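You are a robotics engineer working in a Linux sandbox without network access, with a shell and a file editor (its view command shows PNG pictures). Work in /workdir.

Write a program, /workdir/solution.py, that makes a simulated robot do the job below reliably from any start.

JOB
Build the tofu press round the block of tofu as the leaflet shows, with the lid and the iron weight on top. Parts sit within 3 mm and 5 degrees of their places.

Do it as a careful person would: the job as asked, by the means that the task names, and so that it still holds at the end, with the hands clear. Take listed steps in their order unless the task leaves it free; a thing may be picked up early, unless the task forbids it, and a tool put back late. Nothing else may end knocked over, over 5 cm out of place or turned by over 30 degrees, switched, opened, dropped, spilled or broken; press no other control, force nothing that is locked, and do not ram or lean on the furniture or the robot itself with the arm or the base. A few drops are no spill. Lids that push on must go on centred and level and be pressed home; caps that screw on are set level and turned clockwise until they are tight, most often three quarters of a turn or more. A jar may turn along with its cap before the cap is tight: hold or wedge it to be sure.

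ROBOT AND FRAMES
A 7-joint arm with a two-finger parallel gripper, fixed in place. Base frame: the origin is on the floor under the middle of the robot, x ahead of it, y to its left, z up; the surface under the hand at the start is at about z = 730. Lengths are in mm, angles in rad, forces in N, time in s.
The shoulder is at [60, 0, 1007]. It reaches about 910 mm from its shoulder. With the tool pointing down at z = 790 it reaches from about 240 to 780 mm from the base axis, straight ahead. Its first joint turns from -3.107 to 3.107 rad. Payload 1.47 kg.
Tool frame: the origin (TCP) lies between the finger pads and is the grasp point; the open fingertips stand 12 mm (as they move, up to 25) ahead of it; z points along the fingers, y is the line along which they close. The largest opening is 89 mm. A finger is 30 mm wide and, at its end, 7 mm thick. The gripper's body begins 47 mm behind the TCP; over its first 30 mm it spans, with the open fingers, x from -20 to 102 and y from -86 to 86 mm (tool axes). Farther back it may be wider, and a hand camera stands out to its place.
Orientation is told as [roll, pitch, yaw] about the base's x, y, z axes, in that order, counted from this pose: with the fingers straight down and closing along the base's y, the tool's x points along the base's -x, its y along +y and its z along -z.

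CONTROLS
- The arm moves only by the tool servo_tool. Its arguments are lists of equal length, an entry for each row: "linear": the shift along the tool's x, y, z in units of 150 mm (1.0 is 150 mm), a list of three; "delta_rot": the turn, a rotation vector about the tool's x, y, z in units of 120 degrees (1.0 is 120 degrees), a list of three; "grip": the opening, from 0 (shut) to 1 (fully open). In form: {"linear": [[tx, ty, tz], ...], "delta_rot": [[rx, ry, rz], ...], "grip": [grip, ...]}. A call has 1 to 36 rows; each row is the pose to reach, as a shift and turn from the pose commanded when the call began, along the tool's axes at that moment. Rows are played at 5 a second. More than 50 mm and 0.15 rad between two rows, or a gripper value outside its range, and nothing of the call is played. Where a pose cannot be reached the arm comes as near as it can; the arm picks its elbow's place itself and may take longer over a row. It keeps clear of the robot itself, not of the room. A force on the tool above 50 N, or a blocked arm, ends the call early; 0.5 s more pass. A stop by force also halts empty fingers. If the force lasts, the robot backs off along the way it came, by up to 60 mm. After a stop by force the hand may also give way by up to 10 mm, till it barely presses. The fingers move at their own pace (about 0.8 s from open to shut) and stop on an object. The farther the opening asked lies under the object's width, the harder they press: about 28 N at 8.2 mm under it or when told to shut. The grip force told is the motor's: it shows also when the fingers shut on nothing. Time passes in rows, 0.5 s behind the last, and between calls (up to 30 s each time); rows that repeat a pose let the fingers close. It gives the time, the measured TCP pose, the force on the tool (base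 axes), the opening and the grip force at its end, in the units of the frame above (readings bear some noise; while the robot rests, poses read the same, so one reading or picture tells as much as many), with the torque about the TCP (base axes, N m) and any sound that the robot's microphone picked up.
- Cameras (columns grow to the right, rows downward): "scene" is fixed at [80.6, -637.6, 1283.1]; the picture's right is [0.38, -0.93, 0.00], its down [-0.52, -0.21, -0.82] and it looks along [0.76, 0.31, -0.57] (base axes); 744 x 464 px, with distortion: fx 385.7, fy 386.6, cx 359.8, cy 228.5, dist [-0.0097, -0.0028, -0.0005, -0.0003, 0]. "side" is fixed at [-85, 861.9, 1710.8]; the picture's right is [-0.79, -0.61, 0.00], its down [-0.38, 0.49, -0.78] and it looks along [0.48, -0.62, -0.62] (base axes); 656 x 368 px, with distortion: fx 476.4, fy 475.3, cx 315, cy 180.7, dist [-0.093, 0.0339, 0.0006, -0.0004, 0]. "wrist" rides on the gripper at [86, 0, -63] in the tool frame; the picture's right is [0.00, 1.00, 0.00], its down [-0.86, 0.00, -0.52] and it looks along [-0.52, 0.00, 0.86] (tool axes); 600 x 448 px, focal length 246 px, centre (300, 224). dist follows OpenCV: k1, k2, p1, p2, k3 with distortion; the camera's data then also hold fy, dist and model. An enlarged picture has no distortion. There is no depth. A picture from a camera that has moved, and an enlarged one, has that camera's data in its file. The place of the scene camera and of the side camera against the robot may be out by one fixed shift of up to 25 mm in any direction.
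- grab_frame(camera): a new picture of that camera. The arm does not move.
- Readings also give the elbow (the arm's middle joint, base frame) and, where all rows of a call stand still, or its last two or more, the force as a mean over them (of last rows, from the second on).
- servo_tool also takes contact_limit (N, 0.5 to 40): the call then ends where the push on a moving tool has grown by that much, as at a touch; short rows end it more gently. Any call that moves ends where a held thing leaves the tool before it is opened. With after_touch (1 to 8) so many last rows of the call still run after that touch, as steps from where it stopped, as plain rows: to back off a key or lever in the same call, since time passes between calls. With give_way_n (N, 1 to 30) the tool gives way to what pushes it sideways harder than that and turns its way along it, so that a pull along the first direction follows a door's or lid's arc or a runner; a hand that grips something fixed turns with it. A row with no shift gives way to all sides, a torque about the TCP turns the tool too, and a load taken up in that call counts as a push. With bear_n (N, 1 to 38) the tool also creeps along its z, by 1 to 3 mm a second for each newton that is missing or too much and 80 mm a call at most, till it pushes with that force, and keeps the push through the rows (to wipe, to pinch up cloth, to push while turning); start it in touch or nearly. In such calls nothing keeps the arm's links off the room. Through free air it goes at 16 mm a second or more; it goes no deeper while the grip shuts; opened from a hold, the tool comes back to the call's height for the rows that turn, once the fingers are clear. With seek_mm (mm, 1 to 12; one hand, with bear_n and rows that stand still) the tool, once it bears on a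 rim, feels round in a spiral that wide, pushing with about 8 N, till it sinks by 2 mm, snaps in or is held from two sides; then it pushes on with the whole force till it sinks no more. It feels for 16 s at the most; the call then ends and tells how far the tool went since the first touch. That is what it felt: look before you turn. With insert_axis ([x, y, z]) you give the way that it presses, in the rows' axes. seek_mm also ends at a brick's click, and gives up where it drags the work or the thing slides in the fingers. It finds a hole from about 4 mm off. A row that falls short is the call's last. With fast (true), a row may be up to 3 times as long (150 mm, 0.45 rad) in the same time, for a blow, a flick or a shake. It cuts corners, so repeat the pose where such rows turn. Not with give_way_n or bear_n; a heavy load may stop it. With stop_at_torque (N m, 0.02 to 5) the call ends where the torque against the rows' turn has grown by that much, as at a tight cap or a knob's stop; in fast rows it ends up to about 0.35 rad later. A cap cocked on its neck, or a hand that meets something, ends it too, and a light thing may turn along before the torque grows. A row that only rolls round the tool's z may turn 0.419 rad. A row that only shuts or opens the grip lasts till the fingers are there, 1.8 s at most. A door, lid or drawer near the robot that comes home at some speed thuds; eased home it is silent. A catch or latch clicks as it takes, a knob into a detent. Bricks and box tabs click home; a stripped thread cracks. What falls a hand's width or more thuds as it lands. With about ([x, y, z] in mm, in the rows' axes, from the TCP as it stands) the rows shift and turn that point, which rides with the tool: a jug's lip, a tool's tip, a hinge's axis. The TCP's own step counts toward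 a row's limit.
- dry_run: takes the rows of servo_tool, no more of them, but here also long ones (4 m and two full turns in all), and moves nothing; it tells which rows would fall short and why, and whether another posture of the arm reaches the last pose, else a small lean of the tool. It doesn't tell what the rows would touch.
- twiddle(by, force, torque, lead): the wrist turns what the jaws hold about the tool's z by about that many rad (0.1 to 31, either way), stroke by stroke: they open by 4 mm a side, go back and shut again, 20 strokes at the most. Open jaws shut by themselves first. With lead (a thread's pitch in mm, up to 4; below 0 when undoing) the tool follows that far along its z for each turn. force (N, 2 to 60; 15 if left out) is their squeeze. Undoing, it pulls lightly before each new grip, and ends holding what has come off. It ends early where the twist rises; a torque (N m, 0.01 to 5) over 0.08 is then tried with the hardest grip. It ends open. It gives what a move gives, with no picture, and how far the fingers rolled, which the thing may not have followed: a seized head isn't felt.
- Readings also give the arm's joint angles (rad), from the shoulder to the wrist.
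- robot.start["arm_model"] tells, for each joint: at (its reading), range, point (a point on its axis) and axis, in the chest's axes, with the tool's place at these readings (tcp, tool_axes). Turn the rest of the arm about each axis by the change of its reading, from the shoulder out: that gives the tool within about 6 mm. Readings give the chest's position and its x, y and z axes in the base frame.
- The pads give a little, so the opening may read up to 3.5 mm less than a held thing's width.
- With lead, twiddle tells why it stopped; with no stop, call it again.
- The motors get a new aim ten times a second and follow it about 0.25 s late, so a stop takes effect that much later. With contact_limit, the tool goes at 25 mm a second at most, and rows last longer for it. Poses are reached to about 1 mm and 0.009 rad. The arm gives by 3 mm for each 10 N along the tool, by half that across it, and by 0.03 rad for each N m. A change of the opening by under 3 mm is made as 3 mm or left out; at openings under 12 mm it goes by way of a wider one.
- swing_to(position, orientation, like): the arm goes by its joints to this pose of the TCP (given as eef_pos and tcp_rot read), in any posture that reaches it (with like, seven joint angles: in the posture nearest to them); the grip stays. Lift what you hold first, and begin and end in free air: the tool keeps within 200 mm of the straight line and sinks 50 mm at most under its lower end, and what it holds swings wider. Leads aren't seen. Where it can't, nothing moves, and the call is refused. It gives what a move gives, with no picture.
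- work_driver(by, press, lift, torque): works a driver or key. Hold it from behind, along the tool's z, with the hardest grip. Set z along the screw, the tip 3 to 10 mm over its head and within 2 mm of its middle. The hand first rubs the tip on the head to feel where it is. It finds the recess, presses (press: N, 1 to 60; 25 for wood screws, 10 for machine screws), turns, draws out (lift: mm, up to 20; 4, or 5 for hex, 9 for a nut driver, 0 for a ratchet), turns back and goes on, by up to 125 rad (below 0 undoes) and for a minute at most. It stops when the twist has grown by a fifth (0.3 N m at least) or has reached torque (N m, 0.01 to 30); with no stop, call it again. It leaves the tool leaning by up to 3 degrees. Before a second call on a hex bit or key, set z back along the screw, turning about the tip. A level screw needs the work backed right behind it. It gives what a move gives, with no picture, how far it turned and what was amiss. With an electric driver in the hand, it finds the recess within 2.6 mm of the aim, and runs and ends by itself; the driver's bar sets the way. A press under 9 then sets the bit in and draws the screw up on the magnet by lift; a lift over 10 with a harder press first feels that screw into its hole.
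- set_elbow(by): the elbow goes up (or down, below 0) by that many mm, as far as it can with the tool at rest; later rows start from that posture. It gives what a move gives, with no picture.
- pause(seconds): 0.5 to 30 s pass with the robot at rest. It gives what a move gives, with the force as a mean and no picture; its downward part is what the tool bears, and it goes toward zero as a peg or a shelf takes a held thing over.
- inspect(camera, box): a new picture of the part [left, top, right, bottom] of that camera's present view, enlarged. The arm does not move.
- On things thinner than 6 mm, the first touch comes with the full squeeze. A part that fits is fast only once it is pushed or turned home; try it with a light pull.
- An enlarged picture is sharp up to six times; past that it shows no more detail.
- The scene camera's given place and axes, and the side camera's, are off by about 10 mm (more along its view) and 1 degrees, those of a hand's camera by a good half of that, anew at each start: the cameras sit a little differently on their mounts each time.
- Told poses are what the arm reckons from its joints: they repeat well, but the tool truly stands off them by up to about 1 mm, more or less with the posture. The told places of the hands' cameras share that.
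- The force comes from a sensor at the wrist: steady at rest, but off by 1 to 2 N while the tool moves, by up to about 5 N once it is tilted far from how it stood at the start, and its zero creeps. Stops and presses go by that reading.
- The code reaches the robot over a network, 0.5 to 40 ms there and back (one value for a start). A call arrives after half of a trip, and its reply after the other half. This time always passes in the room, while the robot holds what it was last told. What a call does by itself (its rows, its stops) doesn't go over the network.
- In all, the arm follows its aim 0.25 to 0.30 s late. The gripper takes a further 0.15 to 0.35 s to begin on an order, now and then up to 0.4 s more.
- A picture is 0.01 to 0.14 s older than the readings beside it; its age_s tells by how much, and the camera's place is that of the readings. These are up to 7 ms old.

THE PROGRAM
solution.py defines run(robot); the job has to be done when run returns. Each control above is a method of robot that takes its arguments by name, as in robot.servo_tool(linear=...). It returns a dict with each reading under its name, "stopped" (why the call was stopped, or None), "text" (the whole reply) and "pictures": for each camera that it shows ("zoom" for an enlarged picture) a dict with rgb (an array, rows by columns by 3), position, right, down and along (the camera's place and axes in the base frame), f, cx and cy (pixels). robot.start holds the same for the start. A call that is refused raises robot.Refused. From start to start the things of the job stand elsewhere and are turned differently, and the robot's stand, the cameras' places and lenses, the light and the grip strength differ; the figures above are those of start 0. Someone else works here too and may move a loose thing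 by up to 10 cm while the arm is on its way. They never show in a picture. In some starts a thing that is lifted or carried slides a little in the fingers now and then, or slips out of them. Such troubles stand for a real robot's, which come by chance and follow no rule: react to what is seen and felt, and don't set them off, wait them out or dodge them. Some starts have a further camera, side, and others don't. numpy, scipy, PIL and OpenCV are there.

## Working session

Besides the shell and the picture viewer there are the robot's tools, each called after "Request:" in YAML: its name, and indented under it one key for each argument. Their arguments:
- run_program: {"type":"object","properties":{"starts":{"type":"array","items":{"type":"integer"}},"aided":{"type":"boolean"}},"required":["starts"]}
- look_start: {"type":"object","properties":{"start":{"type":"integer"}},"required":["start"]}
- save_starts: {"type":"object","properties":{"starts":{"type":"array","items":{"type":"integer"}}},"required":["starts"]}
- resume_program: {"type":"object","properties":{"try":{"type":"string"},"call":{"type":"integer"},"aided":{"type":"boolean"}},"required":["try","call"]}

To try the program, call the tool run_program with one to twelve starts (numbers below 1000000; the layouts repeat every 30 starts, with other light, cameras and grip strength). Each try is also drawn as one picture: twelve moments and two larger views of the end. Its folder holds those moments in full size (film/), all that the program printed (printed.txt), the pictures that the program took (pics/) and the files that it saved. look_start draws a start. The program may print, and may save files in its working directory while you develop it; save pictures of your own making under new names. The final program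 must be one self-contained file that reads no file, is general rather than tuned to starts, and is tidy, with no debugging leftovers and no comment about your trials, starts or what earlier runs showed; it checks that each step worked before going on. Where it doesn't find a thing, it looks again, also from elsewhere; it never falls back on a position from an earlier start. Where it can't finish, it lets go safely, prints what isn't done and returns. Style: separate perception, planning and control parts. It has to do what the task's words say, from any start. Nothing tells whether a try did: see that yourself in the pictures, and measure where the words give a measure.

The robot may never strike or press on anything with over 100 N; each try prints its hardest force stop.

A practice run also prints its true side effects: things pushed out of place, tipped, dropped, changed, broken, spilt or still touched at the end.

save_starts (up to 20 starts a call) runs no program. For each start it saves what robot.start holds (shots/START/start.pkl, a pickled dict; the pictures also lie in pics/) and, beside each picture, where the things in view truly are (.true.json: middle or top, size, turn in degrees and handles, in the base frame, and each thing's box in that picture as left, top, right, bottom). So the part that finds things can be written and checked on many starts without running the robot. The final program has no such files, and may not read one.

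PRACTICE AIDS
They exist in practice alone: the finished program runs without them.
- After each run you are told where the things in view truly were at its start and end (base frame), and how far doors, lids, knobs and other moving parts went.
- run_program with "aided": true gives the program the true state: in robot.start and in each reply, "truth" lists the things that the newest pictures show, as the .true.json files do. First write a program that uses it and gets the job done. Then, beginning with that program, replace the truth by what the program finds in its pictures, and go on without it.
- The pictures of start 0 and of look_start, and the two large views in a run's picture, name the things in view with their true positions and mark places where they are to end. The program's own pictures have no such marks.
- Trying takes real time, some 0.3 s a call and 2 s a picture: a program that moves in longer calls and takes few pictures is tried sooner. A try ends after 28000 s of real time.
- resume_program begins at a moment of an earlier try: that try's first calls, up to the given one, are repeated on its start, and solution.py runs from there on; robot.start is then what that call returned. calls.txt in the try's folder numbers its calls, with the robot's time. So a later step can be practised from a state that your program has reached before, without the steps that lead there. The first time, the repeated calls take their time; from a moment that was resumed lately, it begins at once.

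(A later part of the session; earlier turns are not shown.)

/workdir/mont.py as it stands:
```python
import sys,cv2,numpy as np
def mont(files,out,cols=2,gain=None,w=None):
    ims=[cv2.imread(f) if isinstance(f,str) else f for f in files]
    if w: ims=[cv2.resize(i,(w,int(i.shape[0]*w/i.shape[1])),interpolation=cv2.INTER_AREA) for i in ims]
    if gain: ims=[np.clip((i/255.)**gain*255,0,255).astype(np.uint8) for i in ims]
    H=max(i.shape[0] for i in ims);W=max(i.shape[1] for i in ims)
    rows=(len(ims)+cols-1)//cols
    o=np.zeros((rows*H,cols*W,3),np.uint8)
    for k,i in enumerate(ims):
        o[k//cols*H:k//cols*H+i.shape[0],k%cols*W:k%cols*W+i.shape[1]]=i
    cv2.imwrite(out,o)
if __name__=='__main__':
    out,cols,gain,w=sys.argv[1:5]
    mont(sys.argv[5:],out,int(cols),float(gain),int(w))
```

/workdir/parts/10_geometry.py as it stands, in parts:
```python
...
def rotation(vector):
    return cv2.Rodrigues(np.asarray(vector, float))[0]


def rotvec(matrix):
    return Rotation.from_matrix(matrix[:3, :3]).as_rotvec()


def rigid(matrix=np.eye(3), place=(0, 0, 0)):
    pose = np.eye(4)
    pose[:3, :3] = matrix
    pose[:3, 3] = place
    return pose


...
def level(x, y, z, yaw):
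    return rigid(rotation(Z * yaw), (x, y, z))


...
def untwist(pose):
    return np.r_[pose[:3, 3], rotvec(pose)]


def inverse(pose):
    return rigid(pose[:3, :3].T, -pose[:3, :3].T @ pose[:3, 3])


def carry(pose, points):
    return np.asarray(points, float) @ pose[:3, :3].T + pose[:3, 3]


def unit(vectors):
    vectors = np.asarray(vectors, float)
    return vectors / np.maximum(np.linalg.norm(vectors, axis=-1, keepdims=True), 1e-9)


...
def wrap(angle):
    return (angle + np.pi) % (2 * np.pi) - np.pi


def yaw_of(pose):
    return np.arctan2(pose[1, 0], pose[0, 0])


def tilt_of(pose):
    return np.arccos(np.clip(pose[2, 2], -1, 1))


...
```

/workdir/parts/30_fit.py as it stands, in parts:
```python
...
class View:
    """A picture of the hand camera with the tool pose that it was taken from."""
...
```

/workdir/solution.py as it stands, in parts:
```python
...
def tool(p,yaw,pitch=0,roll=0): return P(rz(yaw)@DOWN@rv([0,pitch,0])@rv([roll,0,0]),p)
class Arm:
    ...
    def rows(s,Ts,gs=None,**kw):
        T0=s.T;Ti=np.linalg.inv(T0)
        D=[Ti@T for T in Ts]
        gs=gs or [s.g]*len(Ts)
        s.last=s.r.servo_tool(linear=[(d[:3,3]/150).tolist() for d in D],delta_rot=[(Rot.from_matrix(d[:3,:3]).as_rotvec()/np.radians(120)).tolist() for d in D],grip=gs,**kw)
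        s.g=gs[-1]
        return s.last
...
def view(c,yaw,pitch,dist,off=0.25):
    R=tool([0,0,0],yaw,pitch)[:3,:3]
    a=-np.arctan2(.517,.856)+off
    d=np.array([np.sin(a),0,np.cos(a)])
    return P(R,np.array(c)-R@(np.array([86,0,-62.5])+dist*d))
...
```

View /workdir/pics/a.png

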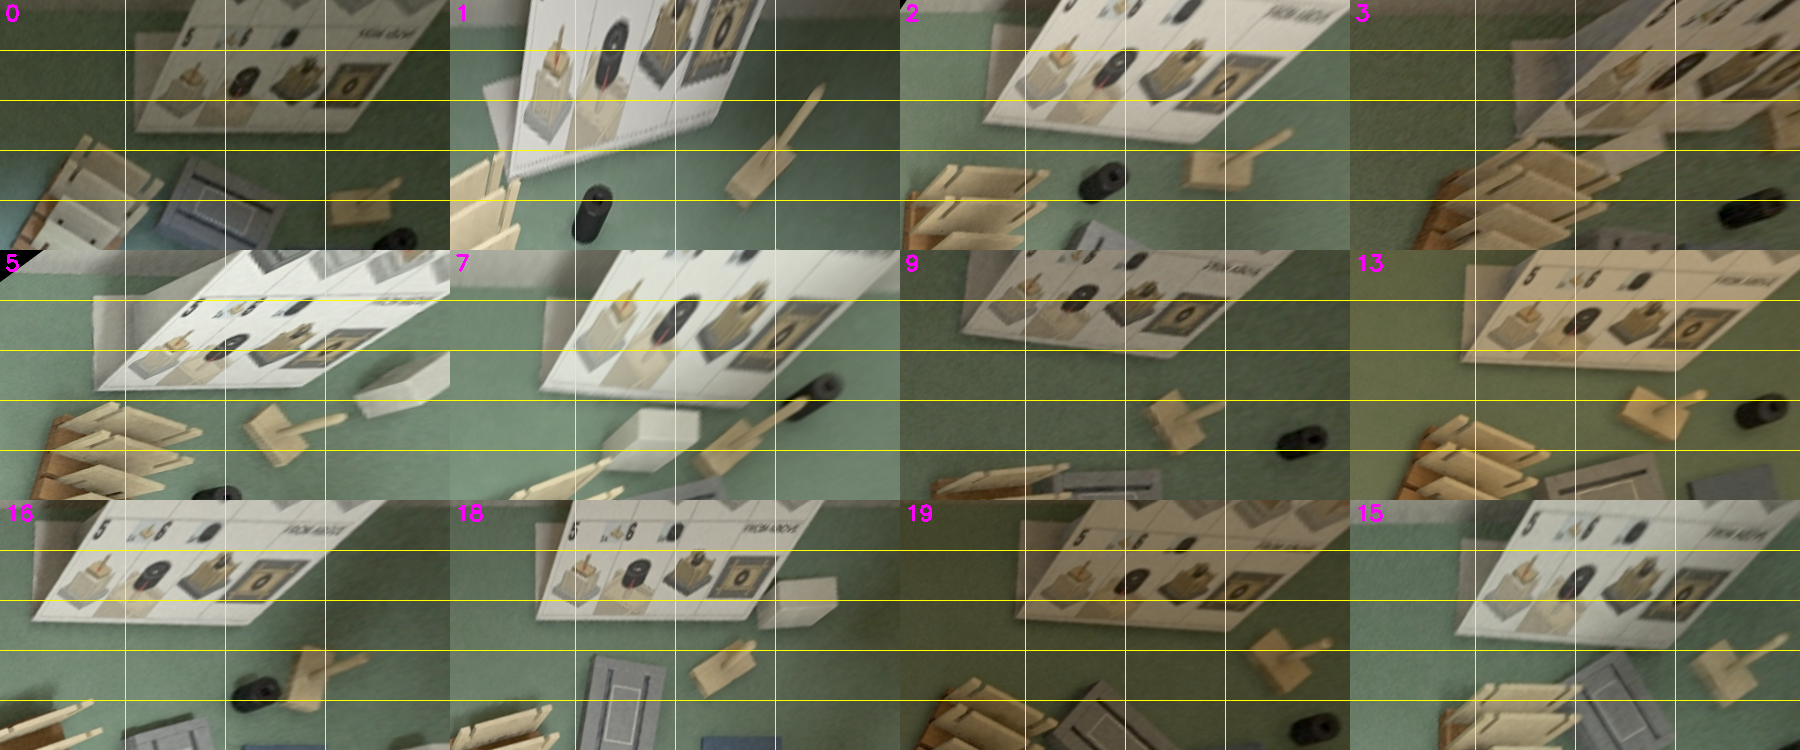

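```bash
cd /workdir; cat > parts/50_kin.py <<'E'

# =============================================================================
# Planning: reach, paths and view points
# =============================================================================

MAX_WRIST_TURN = 2.7


class Kinematics:
    """What the arm can reach with its elbow up, from the arm model of the start."""

    def __init__(self, start):
        model = start["arm_model"]
        points, axes = np.array(model["point"]), np.array(model["axis"])
        self.shoulder = points[1] + start["chest position"]
        self.upper = np.linalg.norm(points[3] - points[1])
        self.fore = np.linalg.norm(points[5] - points[3])
        to_tcp = np.array(model["tcp"]) - points[5]
        self.hand = to_tcp @ axes[6]
        self.offset = np.linalg.norm(to_tcp - self.hand * axes[6])

    def wrist(self, tool):
        """The wrist's centre from the shoulder, and the outward direction across the tool."""
        flange = tool[:3, 3] - self.hand * tool[:3, 2] - self.shoulder
        outward = unit(flange - (flange @ tool[:3, 2]) * tool[:3, 2])
        return flange - self.offset * outward, outward

    def spare_reach(self, tool):
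        stretch = np.linalg.norm(self.wrist(tool)[0])
        return min(self.upper + self.fore - stretch, stretch - 200.0)

    def wrist_turn(self, tool):
        """The last joint's angle: 0 with the hand camera on the far side."""
        outward = self.wrist(tool)[1]
        return np.arctan2(np.cross(outward, tool[:3, 0]) @ tool[:3, 2], outward @ tool[:3, 0])

    def reaches(self, tool, margin=4.0):
        return self.spare_reach(tool) >= margin and abs(self.wrist_turn(tool)) <= MAX_WRIST_TURN

    def posture(self, tool):
        """Rough joint angles of the plain, elbow-up posture."""
        centre = self.wrist(tool)[0]
        return [float(np.arctan2(centre[1], centre[0])), 0.0, 0.0, 1.8, 0.0, 1.4, float(self.wrist_turn(tool))]

    def path(self, start, end, step=30.0, held=np.eye(4)):
        """Poses from start to end, turning the way round that the last joint allows.

        The frame `held`, fixed to the tool, goes straight and only turns about
        the vertical, apart from the difference between its two tilts.
        """
        a, b = start @ held, end @ held
        relative = Rotation.from_matrix(b[:3, :3] @ a[:3, :3].T)
        quaternion = relative.as_quat()
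        yaw = wrap(2 * np.arctan2(quaternion[2], quaternion[3]))
        lean = rotvec(rotation(-Z * yaw) @ relative.as_matrix())
        azimuth = wrap(np.arctan2(end[1, 3], end[0, 3]) - np.arctan2(start[1, 3], start[0, 3]))
        wanted = azimuth - (self.wrist_turn(end) - self.wrist_turn(start))
        if abs(wanted - yaw) > np.pi + 0.5:
            yaw += 2 * np.pi * np.sign(wanted - yaw)
        angle = np.hypot(yaw, np.linalg.norm(lean))
        travel = np.linalg.norm(b[:3, 3] - a[:3, 3]) + angle * np.linalg.norm(held[:3, 3])
        count = int(max(travel / step, angle / 0.11)) + 3
        shares = np.cumsum(np.minimum(np.minimum(np.arange(count), np.arange(count)[::-1]) + 1.0, 2.0))
        back = inverse(held)
        return [rigid(rotation(Z * yaw * s) @ rotation(lean * s) @ a[:3, :3], a[:3, 3] + s * (b - a)[:3, 3]) @ back
                for s in shares / shares[-1]]


def tool_pose(place, yaw, pitch=0.0):
    """Fingers down, turned by yaw; a positive pitch swings the camera's view toward straight down."""
    return rigid(rotation(Z * yaw) @ TOOL_DOWN @ rotation(Y * pitch), place)


def view_pose(point, yaw, pitch, distance, off_axis=0.25):
    """The tool pose that shows a point in the part of the picture that the fingers leave free."""
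    pose = tool_pose(NONE, yaw, pitch)
    seen = carry(NOMINAL_MOUNT, distance * np.array([0, -np.sin(off_axis), np.cos(off_axis)]))
    pose[:3, 3] = point - pose[:3, :3] @ seen
    return pose

E
cat > parts/70_arm.py <<'E'

# =============================================================================
# Control: the arm, the gripper and the hand camera
# =============================================================================

MAX_ROWS = 36


class Trouble(Exception):
    """A step did not work out."""


class Arm:
    def __init__(self, robot):
        self.robot = robot
        self.kinematics = Kinematics(robot.start)
        self.reading = robot.start
        self.opening = FULL_OPENING
        self.offsets = []
        self.pictured = None
        self.note(View(robot.start["pictures"]["wrist"], self.width))

    @property
    def width(self):
        return self.reading["width"]

    @property
    def force(self):
        return np.array(self.reading["ft_force"])

    @property
    def pose(self):
        """The tool's pose, on the scale of the hand camera's told places, which are the finer ones."""
        if self.pictured is not None:
            return self.pictured
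        offset, pose = np.mean(self.offsets[-12:], axis=0), self.told_pose()
        return rigid(rotation(offset[3:]) @ pose[:3, :3], pose[:3, 3] + offset[:3])

    def told_pose(self):
        turned = Rotation.from_euler("xyz", self.reading["tcp_rot"]).as_matrix()
        return rigid(turned @ TOOL_DOWN, self.reading["eef_pos"])

    def note(self, view):
        if self.pictured is None:
            told = self.told_pose()
            self.offsets.append(np.r_[(view.tool - told)[:3, 3], rotvec(view.tool[:3, :3] @ told[:3, :3].T)])
        self.pictured = view.tool
        return view

    def take(self, reading):
        self.reading, self.pictured = reading, None
        return reading["stopped"]

    def picture(self, box=None):
        if box is None:
            picture = self.robot.grab_frame(camera="wrist")["pictures"]["wrist"]
        else:
            picture = self.robot.inspect(camera="wrist", box=[int(b) for b in box])["pictures"]["zoom"]
        return self.note(View(picture, self.width))

    def play(self, poses, openings=None, **options):
        """Plays one call of rows. Returns why it was stopped, or None."""
        here = inverse(self.pose)
        steps = np.array([untwist(here @ pose) for pose in poses])
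        openings = openings or [self.opening] * len(poses)
        self.opening = openings[-1]
        return self.take(self.robot.servo_tool(
            linear=(steps[:, :3] / 150).tolist(), delta_rot=(steps[:, 3:] / deg(120)).tolist(),
            grip=[float(np.clip(o / FULL_OPENING, 0, 1)) for o in openings], **options))

    def follow(self, poses, **options):
        """Plays a path in as few calls as the limits of a call allow."""
        while poses:
            count = 1
            while count < min(len(poses), MAX_ROWS) and gap(self.pose, poses[count])[1] < 2.8:
                count += 1
            stopped = self.play(poses[:count], **options)
            if stopped:
                return stopped
            poses = poses[count:]
        return None

    def move(self, target, step=30.0, held=np.eye(4), **options):
        return self.follow(self.kinematics.path(self.pose, target, step, held), **options)

    def swing(self, target):
        angles = Rotation.from_matrix(target[:3, :3] @ TOOL_DOWN).as_euler("xyz")
        return self.take(self.robot.swing_to(position=target[:3, 3].tolist(), orientation=angles.tolist(),
                                             like=self.kinematics.posture(target)))

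    def grip(self, opening):
        return self.play([self.pose] * 2, [opening] * 2)

    def rest(self, seconds=0.5):
        return self.take(self.robot.pause(seconds=seconds))

E
cat > dev/rec.py <<'E'

import pickle
np.set_printoptions(precision=2,suppress=True,linewidth=200)
def show(T): return '[%.2f %.2f %.2f] yaw %.2f tilt %.2f'%(*T[:3,3],np.degrees(yaw_of(T)),np.degrees(tilt_of(T)))
class Rec:
    def __init__(s,robot):
        s.r=robot;s.start=robot.start;s.Refused=robot.Refused;s.log=[];s.truth={};s.tag='';s.n=0;s.width=robot.start['width'];s.keep(robot.start)
    def keep(s,r):
        g={}
        for t in r.get('truth') or []: g.setdefault(t['name'].split()[0],[]).append(t)
        for k,v in g.items():
            if len(v)>=len(s.truth.get(k,[])): s.truth[k]=v
        s.now=g or getattr(s,'now',{})
    def __getattr__(s,name):
        def f(**kw):
            r=getattr(s.r,name)(**kw);s.n+=1;s.keep(r);s.width=r.get('width',s.width)
            for p in (r.get('pictures') or {}).values():
                q={k:v for k,v in p.items() if k!='rgb'};q['png']=cv2.imencode('.png',p['rgb'])[1]
                s.log.append(dict(tag=s.tag,n=s.n,pic=q,width=s.width,zoom=name=='inspect',truth=r.get('truth')))
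            return r
        return f
    def save(s): pickle.dump(s.log,open('log.pkl','wb'))
def truepose(t): return level(t['centre'][0],t['centre'][1],t['foot_top_z'][1],deg(t['yaw']))
def zoombox(arm,c,rad):
    x=carry(inverse(arm.pose@NOMINAL_MOUNT),c)
    if x[2]<50: return None
    u=300+246*x[0]/x[2];v=224+246*x[1]/x[2];h=246*rad/x[2]*1.1
    if not(30<u<570 and 20<v<300): return None
    return [max(0,u-h),max(0,v-h*.9),min(600,u+h),min(448,v+h*.9)]
E
cat > dev/survey.py <<'E'
def run(robot):
    robot=Rec(robot);arm=Arm(robot);k=arm.kinematics;print(k.__dict__)
    try:
        up=arm.pose.copy();up[2,3]=1100;arm.opening=14;arm.move(up)
        first=True
        for y,yaw in ((-30,90),(-330,90),(-250,270),(30,270),(330,270),(250,90)):
            T=tool_pose((540,y,1100),deg(yaw))
            print(arm.swing(T) if first else arm.move(T,40),untwist(inverse(T)@arm.pose),arm.reading['joint angles'],round(k.wrist_turn(T),2));first=False
            robot.tag='survey';arm.picture()
            c=truepose(robot.truth['grooved'][0])[:3,3];b=zoombox(arm,c,125)
            robot.tag='slab'
            if b: arm.picture(b)
        for yaw,pitch in ((90,-25),(180,0),(270,-25),(270,30)):
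            T=view_pose(c,deg(yaw),deg(pitch),290)
            print(arm.move(T,40),untwist(inverse(T)@arm.pose),arm.reading['joint angles'],round(k.wrist_turn(T),2),k.spare_reach(T))
            arm.picture(zoombox(arm,c,125))
    finally: robot.save()
E
cat parts/{10,20,30,50,70}*.py dev/rec.py dev/survey.py > solution.py
```

```text
(no output)
```

Request:
run_program:
  starts: [8,17]
  aided: true

```text
start 8: the program ran to its end; ended at 41 s after 27 calls; force stops 0; side effects: none; picture: runs/004_start8/film.png
truly, at the start (base frame, mm): grooved stone slab middle [671.0, 121.0, 743.0], turned -168.0 degrees; firm tofu block middle [549.0, -258.0, 758.0], turned -11.0 degrees; long mould board middle [573.0, 320.0, 777.0], turned -89.0 degrees; short mould board middle [469.0, 318.0, 773.0], turned -89.0 degrees; long mould board middle [625.0, 320.0, 777.0], turned -89.0 degrees; short mould board middle [521.0, 319.0, 773.0], turned -89.0 degrees; pressing lid middle [475.0, 142.0, 765.0], turned 34.0 degrees; iron ring weight middle [687.0, -292.0, 745.0], turned 56.0 degrees; blue tofu plate middle [555.0, -140.0, 734.0], turned -90.0 degrees; board holder middle [547.0, 319.0, 740.0], turned -89.0 degrees
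truly, at the end (base frame, mm): grooved stone slab middle [671.0, 121.0, 743.0], turned -168.0 degrees; firm tofu block middle [549.0, -258.0, 758.0], turned -11.0 degrees; long mould board middle [573.0, 320.0, 777.0], turned -89.0 degrees; short mould board middle [469.0, 318.0, 773.0], turned -89.0 degrees; long mould board middle [625.0, 320.0, 777.0], turned -89.0 degrees; short mould board middle [521.0, 319.0, 773.0], turned -89.0 degrees; pressing lid middle [475.0, 142.0, 765.0], turned 34.0 degrees; iron ring weight middle [687.0, -292.0, 745.0], turned 56.0 degrees; blue tofu plate middle [555.0, -140.0, 734.0], turned -90.0 degrees; leaflet middle [934.0, 24.0, 863.0], turned -92.0 degrees; board holder middle [547.0, 319.0, 740.0], turned -89.0 degrees
{'shoulder': array([  60. ,   -0.1, 1006.9]), 'upper': np.float64(297.64762723730894), 'fore': np.float64(351.09424660623534), 'hand': np.float64(246.80624), 'offset': np.float64(76.00016963194457)}
None [ 0.31 -0.46 -0.14 -0.    0.   -0.  ] [0.098, 0.017, -0.162, 1.639, 0.003, 1.487, 1.504] 1.51
None [-0.34  0.77 -0.16  0.    0.   -0.  ] [-0.34, 0.436, -0.394, 1.108, 0.166, 1.621, 0.88] 0.97
None [-0.78 -0.28 -0.63 -0.    0.    0.  ] [-0.483, 0.241, 0.0, 1.354, 0.003, 1.546, -2.049] -2.05
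None [ 0.75 -0.32  0.87  0.   -0.    0.  ] [-0.169, 0.012, 0.237, 1.648, -0.003, 1.48, -1.501] -1.51
None [ 0.37 -0.09  0.03  0.   -0.   -0.  ] [0.304, 0.454, 0.459, 1.094, -0.199, 1.634, -0.86] -0.97
None [ 0.18 -0.09  0.12  0.   -0.   -0.01] [0.438, 0.234, 0.052, 1.368, -0.012, 1.534, 2.054] 2.05
None [ 0.22  0.63 -0.19 -0.   -0.    0.01] [-0.054, 0.524, -0.066, 1.412, 0.49, 1.293, 1.306] 1.58 83.16809600606621
None [-0.91 -0.06  1.23 -0.01  0.   -0.  ] [0.127, 0.525, 0.099, 1.321, -0.058, 1.293, 0.23] 0.2 64.70801859949495
None [ 0.    0.45 -0.62 -0.   -0.   -0.  ] [0.429, 0.923, 0.133, 0.731, -0.487, 1.707, -1.066] -1.23 10.067397009628166
None [-0.94  0.06  0.94  0.    0.01  0.  ] [-0.457, 0.592, 0.4, 1.421, 0.328, 1.246, -1.801] -1.61 82.55103077410024

start 17: the program ran to its end; ended at 41 s after 27 calls; force stops 0; side effects: none; picture: runs/004_start17/film.png
truly, at the start (base frame, mm): grooved stone slab middle [505.0, 27.0, 743.0], turned 10.0 degrees; firm tofu block middle [336.0, -229.0, 759.0], turned -161.0 degrees; long mould board middle [698.0, 251.0, 777.0], turned -114.0 degrees; short mould board middle [604.0, 294.0, 773.0], turned -114.0 degrees; long mould board middle [746.0, 230.0, 777.0], turned -114.0 degrees; short mould board middle [651.0, 273.0, 773.0], turned -114.0 degrees; pressing lid middle [735.0, -188.0, 765.0], turned 176.0 degrees; iron ring weight middle [813.0, -351.0, 745.0], turned -90.0 degrees; blue tofu plate middle [425.0, -187.0, 734.0], turned -84.0 degrees
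truly, at the end (base frame, mm): grooved stone slab middle [505.0, 27.0, 743.0], turned 10.0 degrees; firm tofu block middle [336.0, -229.0, 759.0], turned -161.0 degrees; long mould board middle [698.0, 251.0, 777.0], turned -114.0 degrees; short mould board middle [604.0, 294.0, 773.0], turned -114.0 degrees; long mould board middle [746.0, 230.0, 777.0], turned -114.0 degrees; short mould board middle [651.0, 273.0, 773.0], turned -114.0 degrees; pressing lid middle [735.0, -188.0, 765.0], turned 176.0 degrees; iron ring weight middle [813.0, -351.0, 745.0], turned -90.0 degrees; blue tofu plate middle [425.0, -187.0, 734.0], turned -84.0 degrees; board holder middle [675.0, 262.0, 740.0], turned -114.0 degrees; leaflet middle [935.0, -87.0, 863.0], turned -88.0 degrees
{'shoulder': array([  60.1,    0.1, 1007.1]), 'upper': np.float64(297.6400678672144), 'fore': np.float64(351.08011906116246), 'hand': np.float64(246.77534), 'offset': np.float64(76.05664659442351)}
None [-0.64  0.57  0.16 -0.    0.   -0.  ] [-0.195, 0.017, 0.136, 1.641, -0.003, 1.487, 1.508] 1.51
None [ 0.17  1.37 -0.13  0.   -0.    0.01] [-0.525, 0.426, -0.117, 1.098, 0.051, 1.623, 0.946] 0.97
None [ 0.12  0.33  0.18  0.    0.   -0.  ] [-0.675, 0.253, 0.239, 1.351, -0.058, 1.55, -2.016] -2.05
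None [ 0.27  0.71  1.11  0.   -0.    0.  ] [-0.375, 0.024, 0.445, 1.637, -0.01, 1.485, -1.496] -1.51
None [-0.32  0.63  1.25  0.    0.    0.  ] [0.152, 0.504, 0.71, 1.087, -0.319, 1.655, -0.796] -0.97
None [ 0.5   0.17 -0.55  0.    0.    0.  ] [0.279, 0.244, 0.246, 1.361, -0.063, 1.543, 2.091] 2.05
None [ 0.37 -0.29  1.15 -0.   -0.    0.  ] [-0.178, 0.054, -0.159, 2.046, 0.443, 1.23, 1.047] 1.39 211.70276782225903
None [-0.78 -0.81 -0.65  0.01  0.   -0.  ] [0.024, -0.087, 0.035, 2.124, 0.007, 1.105, 0.054] 0.06 223.49468320537903
None [ 0.46  0.68  0.03 -0.   -0.   -0.  ] [0.225, 0.124, 0.229, 1.955, -0.436, 1.299, -0.951] -1.29 190.37937242345754
None [ 0.02 -0.02 -1.26 -0.   -0.   -0.  ] [-0.211, 0.119, -0.211, 2.007, 0.52, 1.29, -2.213] -1.8 203.19343481007184
```

```bash
cd /workdir; sed -i 's/^def run(robot):/def print(*a): pass\ndef run(robot):/' dev/survey.py; cat parts/{10,20,30,50,70}*.py dev/rec.py dev/survey.py > solution.py
cat >> dev/lib.py <<'E'
def load(run):
    L=pickle.load(open(glob.glob(f'/workdir/runs/{run}/log.pkl')[-1],'rb'))
    for l in L:
        l['pic']['rgb']=cv2.imdecode(l['pic'].pop('png'),1);l['view']=View(l['pic'],l['width'])
    return L
def truths(L):
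    T={}
    for l in L:
        g={}
        for t in l['truth'] or []: g.setdefault(t['name'].split()[0],[]).append(t)
        for k,v in g.items():
            if len(v)>len(T.get(k,[])): T[k]=v
    return T
def truepose(t): return level(t['centre'][0],t['centre'][1],t['foot_top_z'][1],deg(t['yaw']))
E
python3 - <<'E'
exec(open('/workdir/dev/lib.py').read())
L=load('004_start17');print(truths(L)['leaflet'])
mont([l['view'].rgb[...,::-1] for l in L if l['tag']=='survey'],'pics/a.png',3)
E
```

```text
[{'name': 'leaflet', 'centre': [935.0, -87.0, 863.0], 'size': [420.0, 193.0, 265.0], 'yaw': -88.0, 'tilt': 0, 'foot_top_z': [730.0, 995.0]}]
```

View /workdir/pics/a.png

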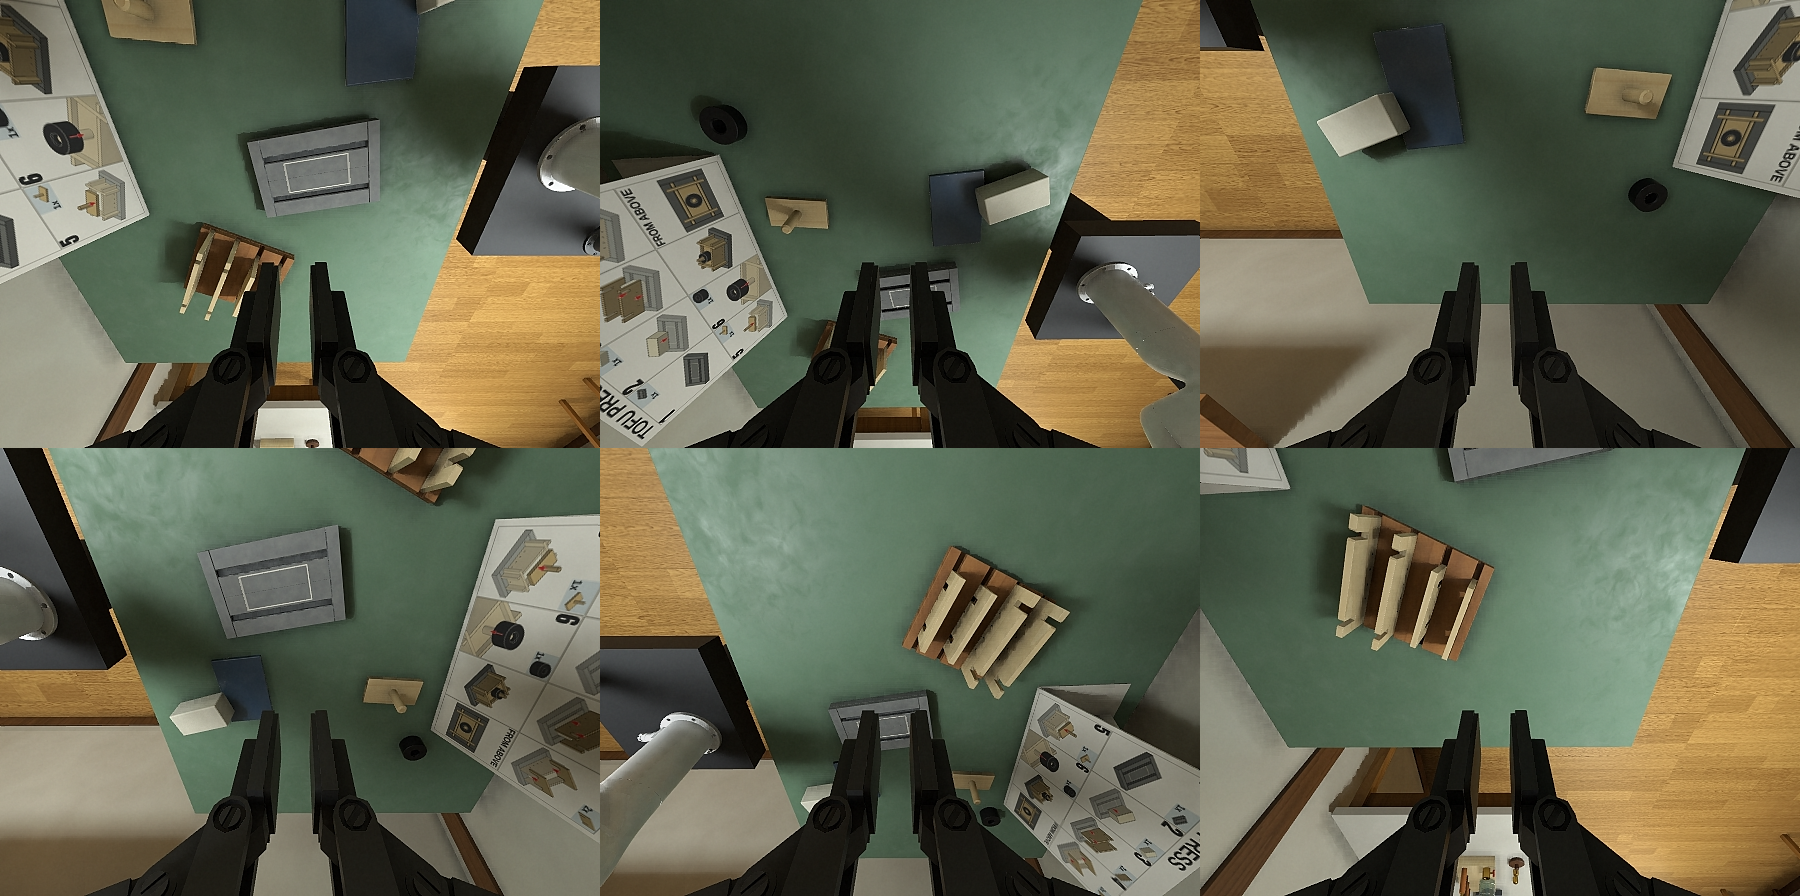

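Request:
run_program:
  starts: [0,1,3,4,5,7,10,12,13,18]
  aided: true

```text
start 0: the program ran to its end; ended at 40 s after 27 calls; force stops 0; side effects: none; picture: runs/005_start0/film.png
truly, at the start (base frame, mm): grooved stone slab middle [660.0, 30.0, 743.0], turned 66.0 degrees; firm tofu block middle [387.0, 31.0, 754.0], turned -17.0 degrees; long mould board middle [658.0, 294.0, 777.0], turned -121.0 degrees; short mould board middle [569.0, 347.0, 773.0], turned -121.0 degrees; long mould board middle [703.0, 268.0, 777.0], turned -121.0 degrees; short mould board middle [613.0, 320.0, 773.0], turned -121.0 degrees; pressing lid middle [682.0, -251.0, 765.0], turned -84.0 degrees; iron ring weight middle [601.0, -315.0, 745.0], turned 179.0 degrees; blue tofu plate middle [555.0, -190.0, 734.0], turned -90.0 degrees
truly, at the end (base frame, mm): grooved stone slab middle [660.0, 30.0, 743.0], turned 66.0 degrees; firm tofu block middle [387.0, 31.0, 754.0], turned -17.0 degrees; long mould board middle [658.0, 294.0, 777.0], turned -121.0 degrees; short mould board middle [569.0, 347.0, 773.0], turned -121.0 degrees; long mould board middle [703.0, 268.0, 777.0], turned -121.0 degrees; short mould board middle [613.0, 320.0, 773.0], turned -121.0 degrees; pressing lid middle [682.0, -251.0, 765.0], turned -84.0 degrees; iron ring weight middle [601.0, -315.0, 745.0], turned 179.0 degrees; blue tofu plate middle [555.0, -190.0, 734.0], turned -90.0 degrees; leaflet middle [926.0, -17.0, 863.0], turned -90.0 degrees; board holder middle [636.0, 307.0, 740.0], turned -121.0 degrees

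start 1: the program ran to its end; ended at 42 s after 27 calls; force stops 0; side effects: none; picture: runs/005_start1/film.png
truly, at the start (base frame, mm): grooved stone slab middle [467.0, 138.0, 743.0], turned -108.0 degrees; firm tofu block middle [441.0, -81.0, 762.0], turned 147.0 degrees; long mould board middle [535.0, 436.0, 777.0], turned -61.0 degrees; short mould board middle [443.0, 386.0, 773.0], turned -61.0 degrees; long mould board middle [580.0, 461.0, 777.0], turned -61.0 degrees; short mould board middle [489.0, 411.0, 773.0], turned -61.0 degrees; pressing lid middle [751.0, -153.0, 765.0], turned 135.0 degrees; iron ring weight middle [657.0, 183.0, 745.0], turned -49.0 degrees; blue tofu plate middle [498.0, -111.0, 734.0], turned -87.0 degrees
truly, at the end (base frame, mm): grooved stone slab middle [467.0, 138.0, 743.0], turned -108.0 degrees; firm tofu block middle [441.0, -81.0, 762.0], turned 147.0 degrees; long mould board middle [535.0, 436.0, 777.0], turned -61.0 degrees; short mould board middle [443.0, 386.0, 773.0], turned -61.0 degrees; long mould board middle [580.0, 461.0, 777.0], turned -61.0 degrees; short mould board middle [489.0, 411.0, 773.0], turned -61.0 degrees; pressing lid middle [751.0, -153.0, 765.0], turned 135.0 degrees; iron ring weight middle [657.0, 183.0, 745.0], turned -49.0 degrees; blue tofu plate middle [498.0, -111.0, 734.0], turned -87.0 degrees; board holder middle [512.0, 424.0, 740.0], turned -61.0 degrees

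start 3: the program ran to its end; ended at 43 s after 27 calls; force stops 0; side effects: none; picture: runs/005_start3/film.png
truly, at the start (base frame, mm): grooved stone slab middle [511.0, -15.0, 743.0], turned 173.0 degrees; firm tofu block middle [746.0, 31.0, 754.0], turned 111.0 degrees; long mould board middle [637.0, 244.0, 777.0], turned -115.0 degrees; short mould board middle [542.0, 287.0, 773.0], turned -115.0 degrees; long mould board middle [684.0, 222.0, 777.0], turned -115.0 degrees; short mould board middle [590.0, 266.0, 773.0], turned -115.0 degrees; pressing lid middle [841.0, -354.0, 765.0], turned -172.0 degrees; iron ring weight middle [664.0, -271.0, 745.0], turned 110.0 degrees; board holder middle [613.0, 255.0, 740.0], turned -115.0 degrees
truly, at the end (base frame, mm): grooved stone slab middle [511.0, -15.0, 743.0], turned 173.0 degrees; firm tofu block middle [746.0, 31.0, 754.0], turned 111.0 degrees; long mould board middle [637.0, 244.0, 777.0], turned -115.0 degrees; short mould board middle [542.0, 287.0, 773.0], turned -115.0 degrees; long mould board middle [684.0, 222.0, 777.0], turned -115.0 degrees; short mould board middle [590.0, 266.0, 773.0], turned -115.0 degrees; pressing lid middle [841.0, -354.0, 765.0], turned -172.0 degrees; iron ring weight middle [664.0, -271.0, 745.0], turned 110.0 degrees; blue tofu plate middle [555.0, -240.0, 734.0], turned -90.0 degrees; leaflet middle [921.0, -52.0, 863.0], turned -88.0 degrees; board holder middle [613.0, 255.0, 740.0], turned -115.0 degrees

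start 4: the program ran to its end; ended at 42 s after 26 calls; force stops 0; side effects: none; picture: runs/005_start4/film.png
truly, at the start (base frame, mm): grooved stone slab middle [580.0, 90.0, 743.0], turned -90.0 degrees; firm tofu block middle [377.0, -43.0, 754.0], turned -30.0 degrees; long mould board middle [561.0, 328.0, 777.0], turned -76.0 degrees; short mould board middle [460.0, 303.0, 773.0], turned -76.0 degrees; long mould board middle [612.0, 341.0, 777.0], turned -76.0 degrees; short mould board middle [511.0, 316.0, 773.0], turned -76.0 degrees; pressing lid middle [742.0, 116.0, 765.0], turned -62.0 degrees; iron ring weight middle [737.0, -301.0, 745.0], turned 43.0 degrees; board holder middle [536.0, 322.0, 740.0], turned -76.0 degrees
truly, at the end (base frame, mm): grooved stone slab middle [580.0, 90.0, 743.0], turned -90.0 degrees; firm tofu block middle [377.0, -43.0, 754.0], turned -30.0 degrees; long mould board middle [561.0, 328.0, 777.0], turned -76.0 degrees; short mould board middle [460.0, 303.0, 773.0], turned -76.0 degrees; long mould board middle [612.0, 341.0, 777.0], turned -76.0 degrees; short mould board middle [511.0, 316.0, 773.0], turned -76.0 degrees; pressing lid middle [742.0, 116.0, 765.0], turned -62.0 degrees; iron ring weight middle [737.0, -301.0, 745.0], turned 43.0 degrees; blue tofu plate middle [555.0, -140.0, 734.0], turned -90.0 degrees; leaflet middle [919.0, 11.0, 863.0], turned -91.0 degrees; board holder middle [536.0, 322.0, 740.0], turned -76.0 degrees

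start 5: the program ran to its end; ended at 43 s after 27 calls; force stops 0; side effects: none; picture: runs/005_start5/film.png
truly, at the start (base frame, mm): grooved stone slab middle [397.0, -15.0, 743.0], turned 120.0 degrees; firm tofu block middle [839.0, -363.0, 754.0], turned 124.0 degrees; long mould board middle [678.0, 247.0, 777.0], turned -106.0 degrees; short mould board middle [578.0, 277.0, 773.0], turned -106.0 degrees; long mould board middle [728.0, 233.0, 777.0], turned -106.0 degrees; short mould board middle [628.0, 262.0, 773.0], turned -106.0 degrees; pressing lid middle [745.0, -133.0, 765.0], turned -139.0 degrees; iron ring weight middle [607.0, 1.0, 745.0], turned 65.0 degrees; board holder middle [653.0, 255.0, 740.0], turned -106.0 degrees
truly, at the end (base frame, mm): grooved stone slab middle [397.0, -15.0, 743.0], turned 120.0 degrees; firm tofu block middle [839.0, -363.0, 754.0], turned 124.0 degrees; long mould board middle [678.0, 247.0, 777.0], turned -106.0 degrees; short mould board middle [578.0, 277.0, 773.0], turned -106.0 degrees; long mould board middle [728.0, 233.0, 777.0], turned -106.0 degrees; short mould board middle [628.0, 262.0, 773.0], turned -106.0 degrees; pressing lid middle [745.0, -133.0, 765.0], turned -139.0 degrees; iron ring weight middle [607.0, 1.0, 745.0], turned 65.0 degrees; blue tofu plate middle [555.0, -240.0, 734.0], turned -90.0 degrees

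start 7: the program ran to its end; ended at 41 s after 26 calls; force stops 0; side effects: none; picture: runs/005_start7/film.png
truly, at the start (base frame, mm): grooved stone slab middle [549.0, 39.0, 743.0], turned -76.0 degrees; firm tofu block middle [709.0, 92.0, 754.0], turned 87.0 degrees; long mould board middle [511.0, 326.0, 777.0], turned -69.0 degrees; short mould board middle [414.0, 288.0, 773.0], turned -69.0 degrees; long mould board middle [560.0, 345.0, 777.0], turned -69.0 degrees; short mould board middle [463.0, 307.0, 773.0], turned -69.0 degrees; pressing lid middle [718.0, -100.0, 765.0], turned 130.0 degrees; iron ring weight middle [814.0, -256.0, 745.0], turned 171.0 degrees; blue tofu plate middle [555.0, -190.0, 734.0], turned -90.0 degrees
truly, at the end (base frame, mm): grooved stone slab middle [549.0, 39.0, 743.0], turned -76.0 degrees; firm tofu block middle [709.0, 92.0, 754.0], turned 87.0 degrees; long mould board middle [511.0, 326.0, 777.0], turned -69.0 degrees; short mould board middle [414.0, 288.0, 773.0], turned -69.0 degrees; long mould board middle [560.0, 345.0, 777.0], turned -69.0 degrees; short mould board middle [463.0, 307.0, 773.0], turned -69.0 degrees; pressing lid middle [718.0, -100.0, 765.0], turned 130.0 degrees; iron ring weight middle [814.0, -256.0, 745.0], turned 171.0 degrees; blue tofu plate middle [555.0, -190.0, 734.0], turned -90.0 degrees; leaflet middle [927.0, 57.0, 863.0], turned -95.0 degrees; board holder middle [487.0, 316.0, 740.0], turned -69.0 degrees

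start 10: the program ran to its end; ended at 43 s after 26 calls; force stops 0; side effects: none; picture: runs/005_start10/film.png
truly, at the start (base frame, mm): grooved stone slab middle [540.0, 57.0, 743.0], turned 101.0 degrees; firm tofu block middle [736.0, 165.0, 754.0], turned 9.0 degrees; long mould board middle [548.0, 326.0, 777.0], turned -111.0 degrees; short mould board middle [451.0, 364.0, 773.0], turned -111.0 degrees; long mould board middle [597.0, 307.0, 777.0], turned -111.0 degrees; short mould board middle [500.0, 345.0, 773.0], turned -111.0 degrees; pressing lid middle [732.0, -81.0, 765.0], turned 138.0 degrees; iron ring weight middle [349.0, -49.0, 745.0], turned 89.0 degrees; board holder middle [524.0, 336.0, 740.0], turned -111.0 degrees
truly, at the end (base frame, mm): grooved stone slab middle [540.0, 57.0, 743.0], turned 101.0 degrees; firm tofu block middle [736.0, 165.0, 754.0], turned 9.0 degrees; long mould board middle [548.0, 326.0, 777.0], turned -111.0 degrees; short mould board middle [451.0, 364.0, 773.0], turned -111.0 degrees; long mould board middle [597.0, 307.0, 777.0], turned -111.0 degrees; short mould board middle [500.0, 345.0, 773.0], turned -111.0 degrees; pressing lid middle [732.0, -81.0, 765.0], turned 138.0 degrees; iron ring weight middle [349.0, -49.0, 745.0], turned 89.0 degrees; blue tofu plate middle [555.0, -190.0, 734.0], turned -90.0 degrees; board holder middle [524.0, 336.0, 740.0], turned -111.0 degrees; leaflet middle [953.0, 61.0, 863.0], turned -91.0 degrees

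start 12: the program ran to its end; ended at 43 s after 27 calls; force stops 0; side effects: none; picture: runs/005_start12/film.png
truly, at the start (base frame, mm): grooved stone slab middle [670.0, 34.0, 743.0], turned -6.0 degrees; firm tofu block middle [525.0, -252.0, 759.0], turned 89.0 degrees; long mould board middle [689.0, 245.0, 777.0], turned -79.0 degrees; short mould board middle [587.0, 225.0, 773.0], turned -79.0 degrees; long mould board middle [741.0, 254.0, 777.0], turned -79.0 degrees; short mould board middle [638.0, 235.0, 773.0], turned -79.0 degrees; pressing lid middle [740.0, -202.0, 765.0], turned 10.0 degrees; iron ring weight middle [353.0, -25.0, 745.0], turned 148.0 degrees
truly, at the end (base frame, mm): grooved stone slab middle [670.0, 34.0, 743.0], turned -6.0 degrees; firm tofu block middle [525.0, -252.0, 759.0], turned 89.0 degrees; long mould board middle [689.0, 245.0, 777.0], turned -79.0 degrees; short mould board middle [587.0, 225.0, 773.0], turned -79.0 degrees; long mould board middle [741.0, 254.0, 777.0], turned -79.0 degrees; short mould board middle [638.0, 235.0, 773.0], turned -79.0 degrees; pressing lid middle [740.0, -202.0, 765.0], turned 10.0 degrees; iron ring weight middle [353.0, -25.0, 745.0], turned 148.0 degrees; blue tofu plate middle [603.0, -239.0, 734.0], turned -92.0 degrees; leaflet middle [943.0, 58.0, 863.0], turned -91.0 degrees; board holder middle [664.0, 240.0, 740.0], turned -79.0 degrees

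start 13: the program ran to its end; ended at 40 s after 27 calls; force stops 0; side effects: none; picture: runs/005_start13/film.png
truly, at the start (base frame, mm): grooved stone slab middle [574.0, 1.0, 743.0], turned 104.0 degrees; firm tofu block middle [493.0, -263.0, 760.0], turned 154.0 degrees; long mould board middle [621.0, 275.0, 777.0], turned -114.0 degrees; short mould board middle [526.0, 318.0, 773.0], turned -114.0 degrees; long mould board middle [668.0, 254.0, 777.0], turned -114.0 degrees; short mould board middle [573.0, 297.0, 773.0], turned -114.0 degrees; pressing lid middle [747.0, -110.0, 765.0], turned 62.0 degrees; iron ring weight middle [745.0, -303.0, 745.0], turned -85.0 degrees; blue tofu plate middle [585.0, -270.0, 734.0], turned -77.0 degrees
truly, at the end (base frame, mm): grooved stone slab middle [574.0, 1.0, 743.0], turned 104.0 degrees; firm tofu block middle [493.0, -263.0, 760.0], turned 154.0 degrees; long mould board middle [621.0, 275.0, 777.0], turned -114.0 degrees; short mould board middle [526.0, 318.0, 773.0], turned -114.0 degrees; long mould board middle [668.0, 254.0, 777.0], turned -114.0 degrees; short mould board middle [573.0, 297.0, 773.0], turned -114.0 degrees; pressing lid middle [747.0, -110.0, 765.0], turned 62.0 degrees; iron ring weight middle [745.0, -303.0, 745.0], turned -85.0 degrees; blue tofu plate middle [585.0, -270.0, 734.0], turned -77.0 degrees; leaflet middle [942.0, 41.0, 863.0], turned -93.0 degrees; board holder middle [597.0, 286.0, 740.0], turned -114.0 degrees

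start 18: the program ran to its end; ended at 40 s after 27 calls; force stops 0; side effects: none; picture: runs/005_start18/film.png
truly, at the start (base frame, mm): grooved stone slab middle [636.0, 114.0, 743.0], turned -10.0 degrees; firm tofu block middle [853.0, -229.0, 754.0], turned -86.0 degrees; long mould board middle [542.0, 350.0, 777.0], turned -75.0 degrees; short mould board middle [442.0, 323.0, 773.0], turned -75.0 degrees; long mould board middle [593.0, 363.0, 777.0], turned -75.0 degrees; short mould board middle [492.0, 337.0, 773.0], turned -75.0 degrees; pressing lid middle [739.0, -100.0, 765.0], turned 123.0 degrees; iron ring weight middle [517.0, -317.0, 745.0], turned -93.0 degrees; blue tofu plate middle [555.0, -140.0, 734.0], turned -90.0 degrees
truly, at the end (base frame, mm): grooved stone slab middle [636.0, 114.0, 743.0], turned -10.0 degrees; firm tofu block middle [853.0, -229.0, 754.0], turned -86.0 degrees; long mould board middle [542.0, 350.0, 777.0], turned -75.0 degrees; short mould board middle [442.0, 323.0, 773.0], turned -75.0 degrees; long mould board middle [593.0, 363.0, 777.0], turned -75.0 degrees; short mould board middle [492.0, 337.0, 773.0], turned -75.0 degrees; pressing lid middle [739.0, -100.0, 765.0], turned 123.0 degrees; iron ring weight middle [517.0, -317.0, 745.0], turned -93.0 degrees; blue tofu plate middle [555.0, -140.0, 734.0], turned -90.0 degrees; leaflet middle [935.0, 62.0, 863.0], turned -90.0 degrees; board holder middle [517.0, 343.0, 740.0], turned -75.0 degrees
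```

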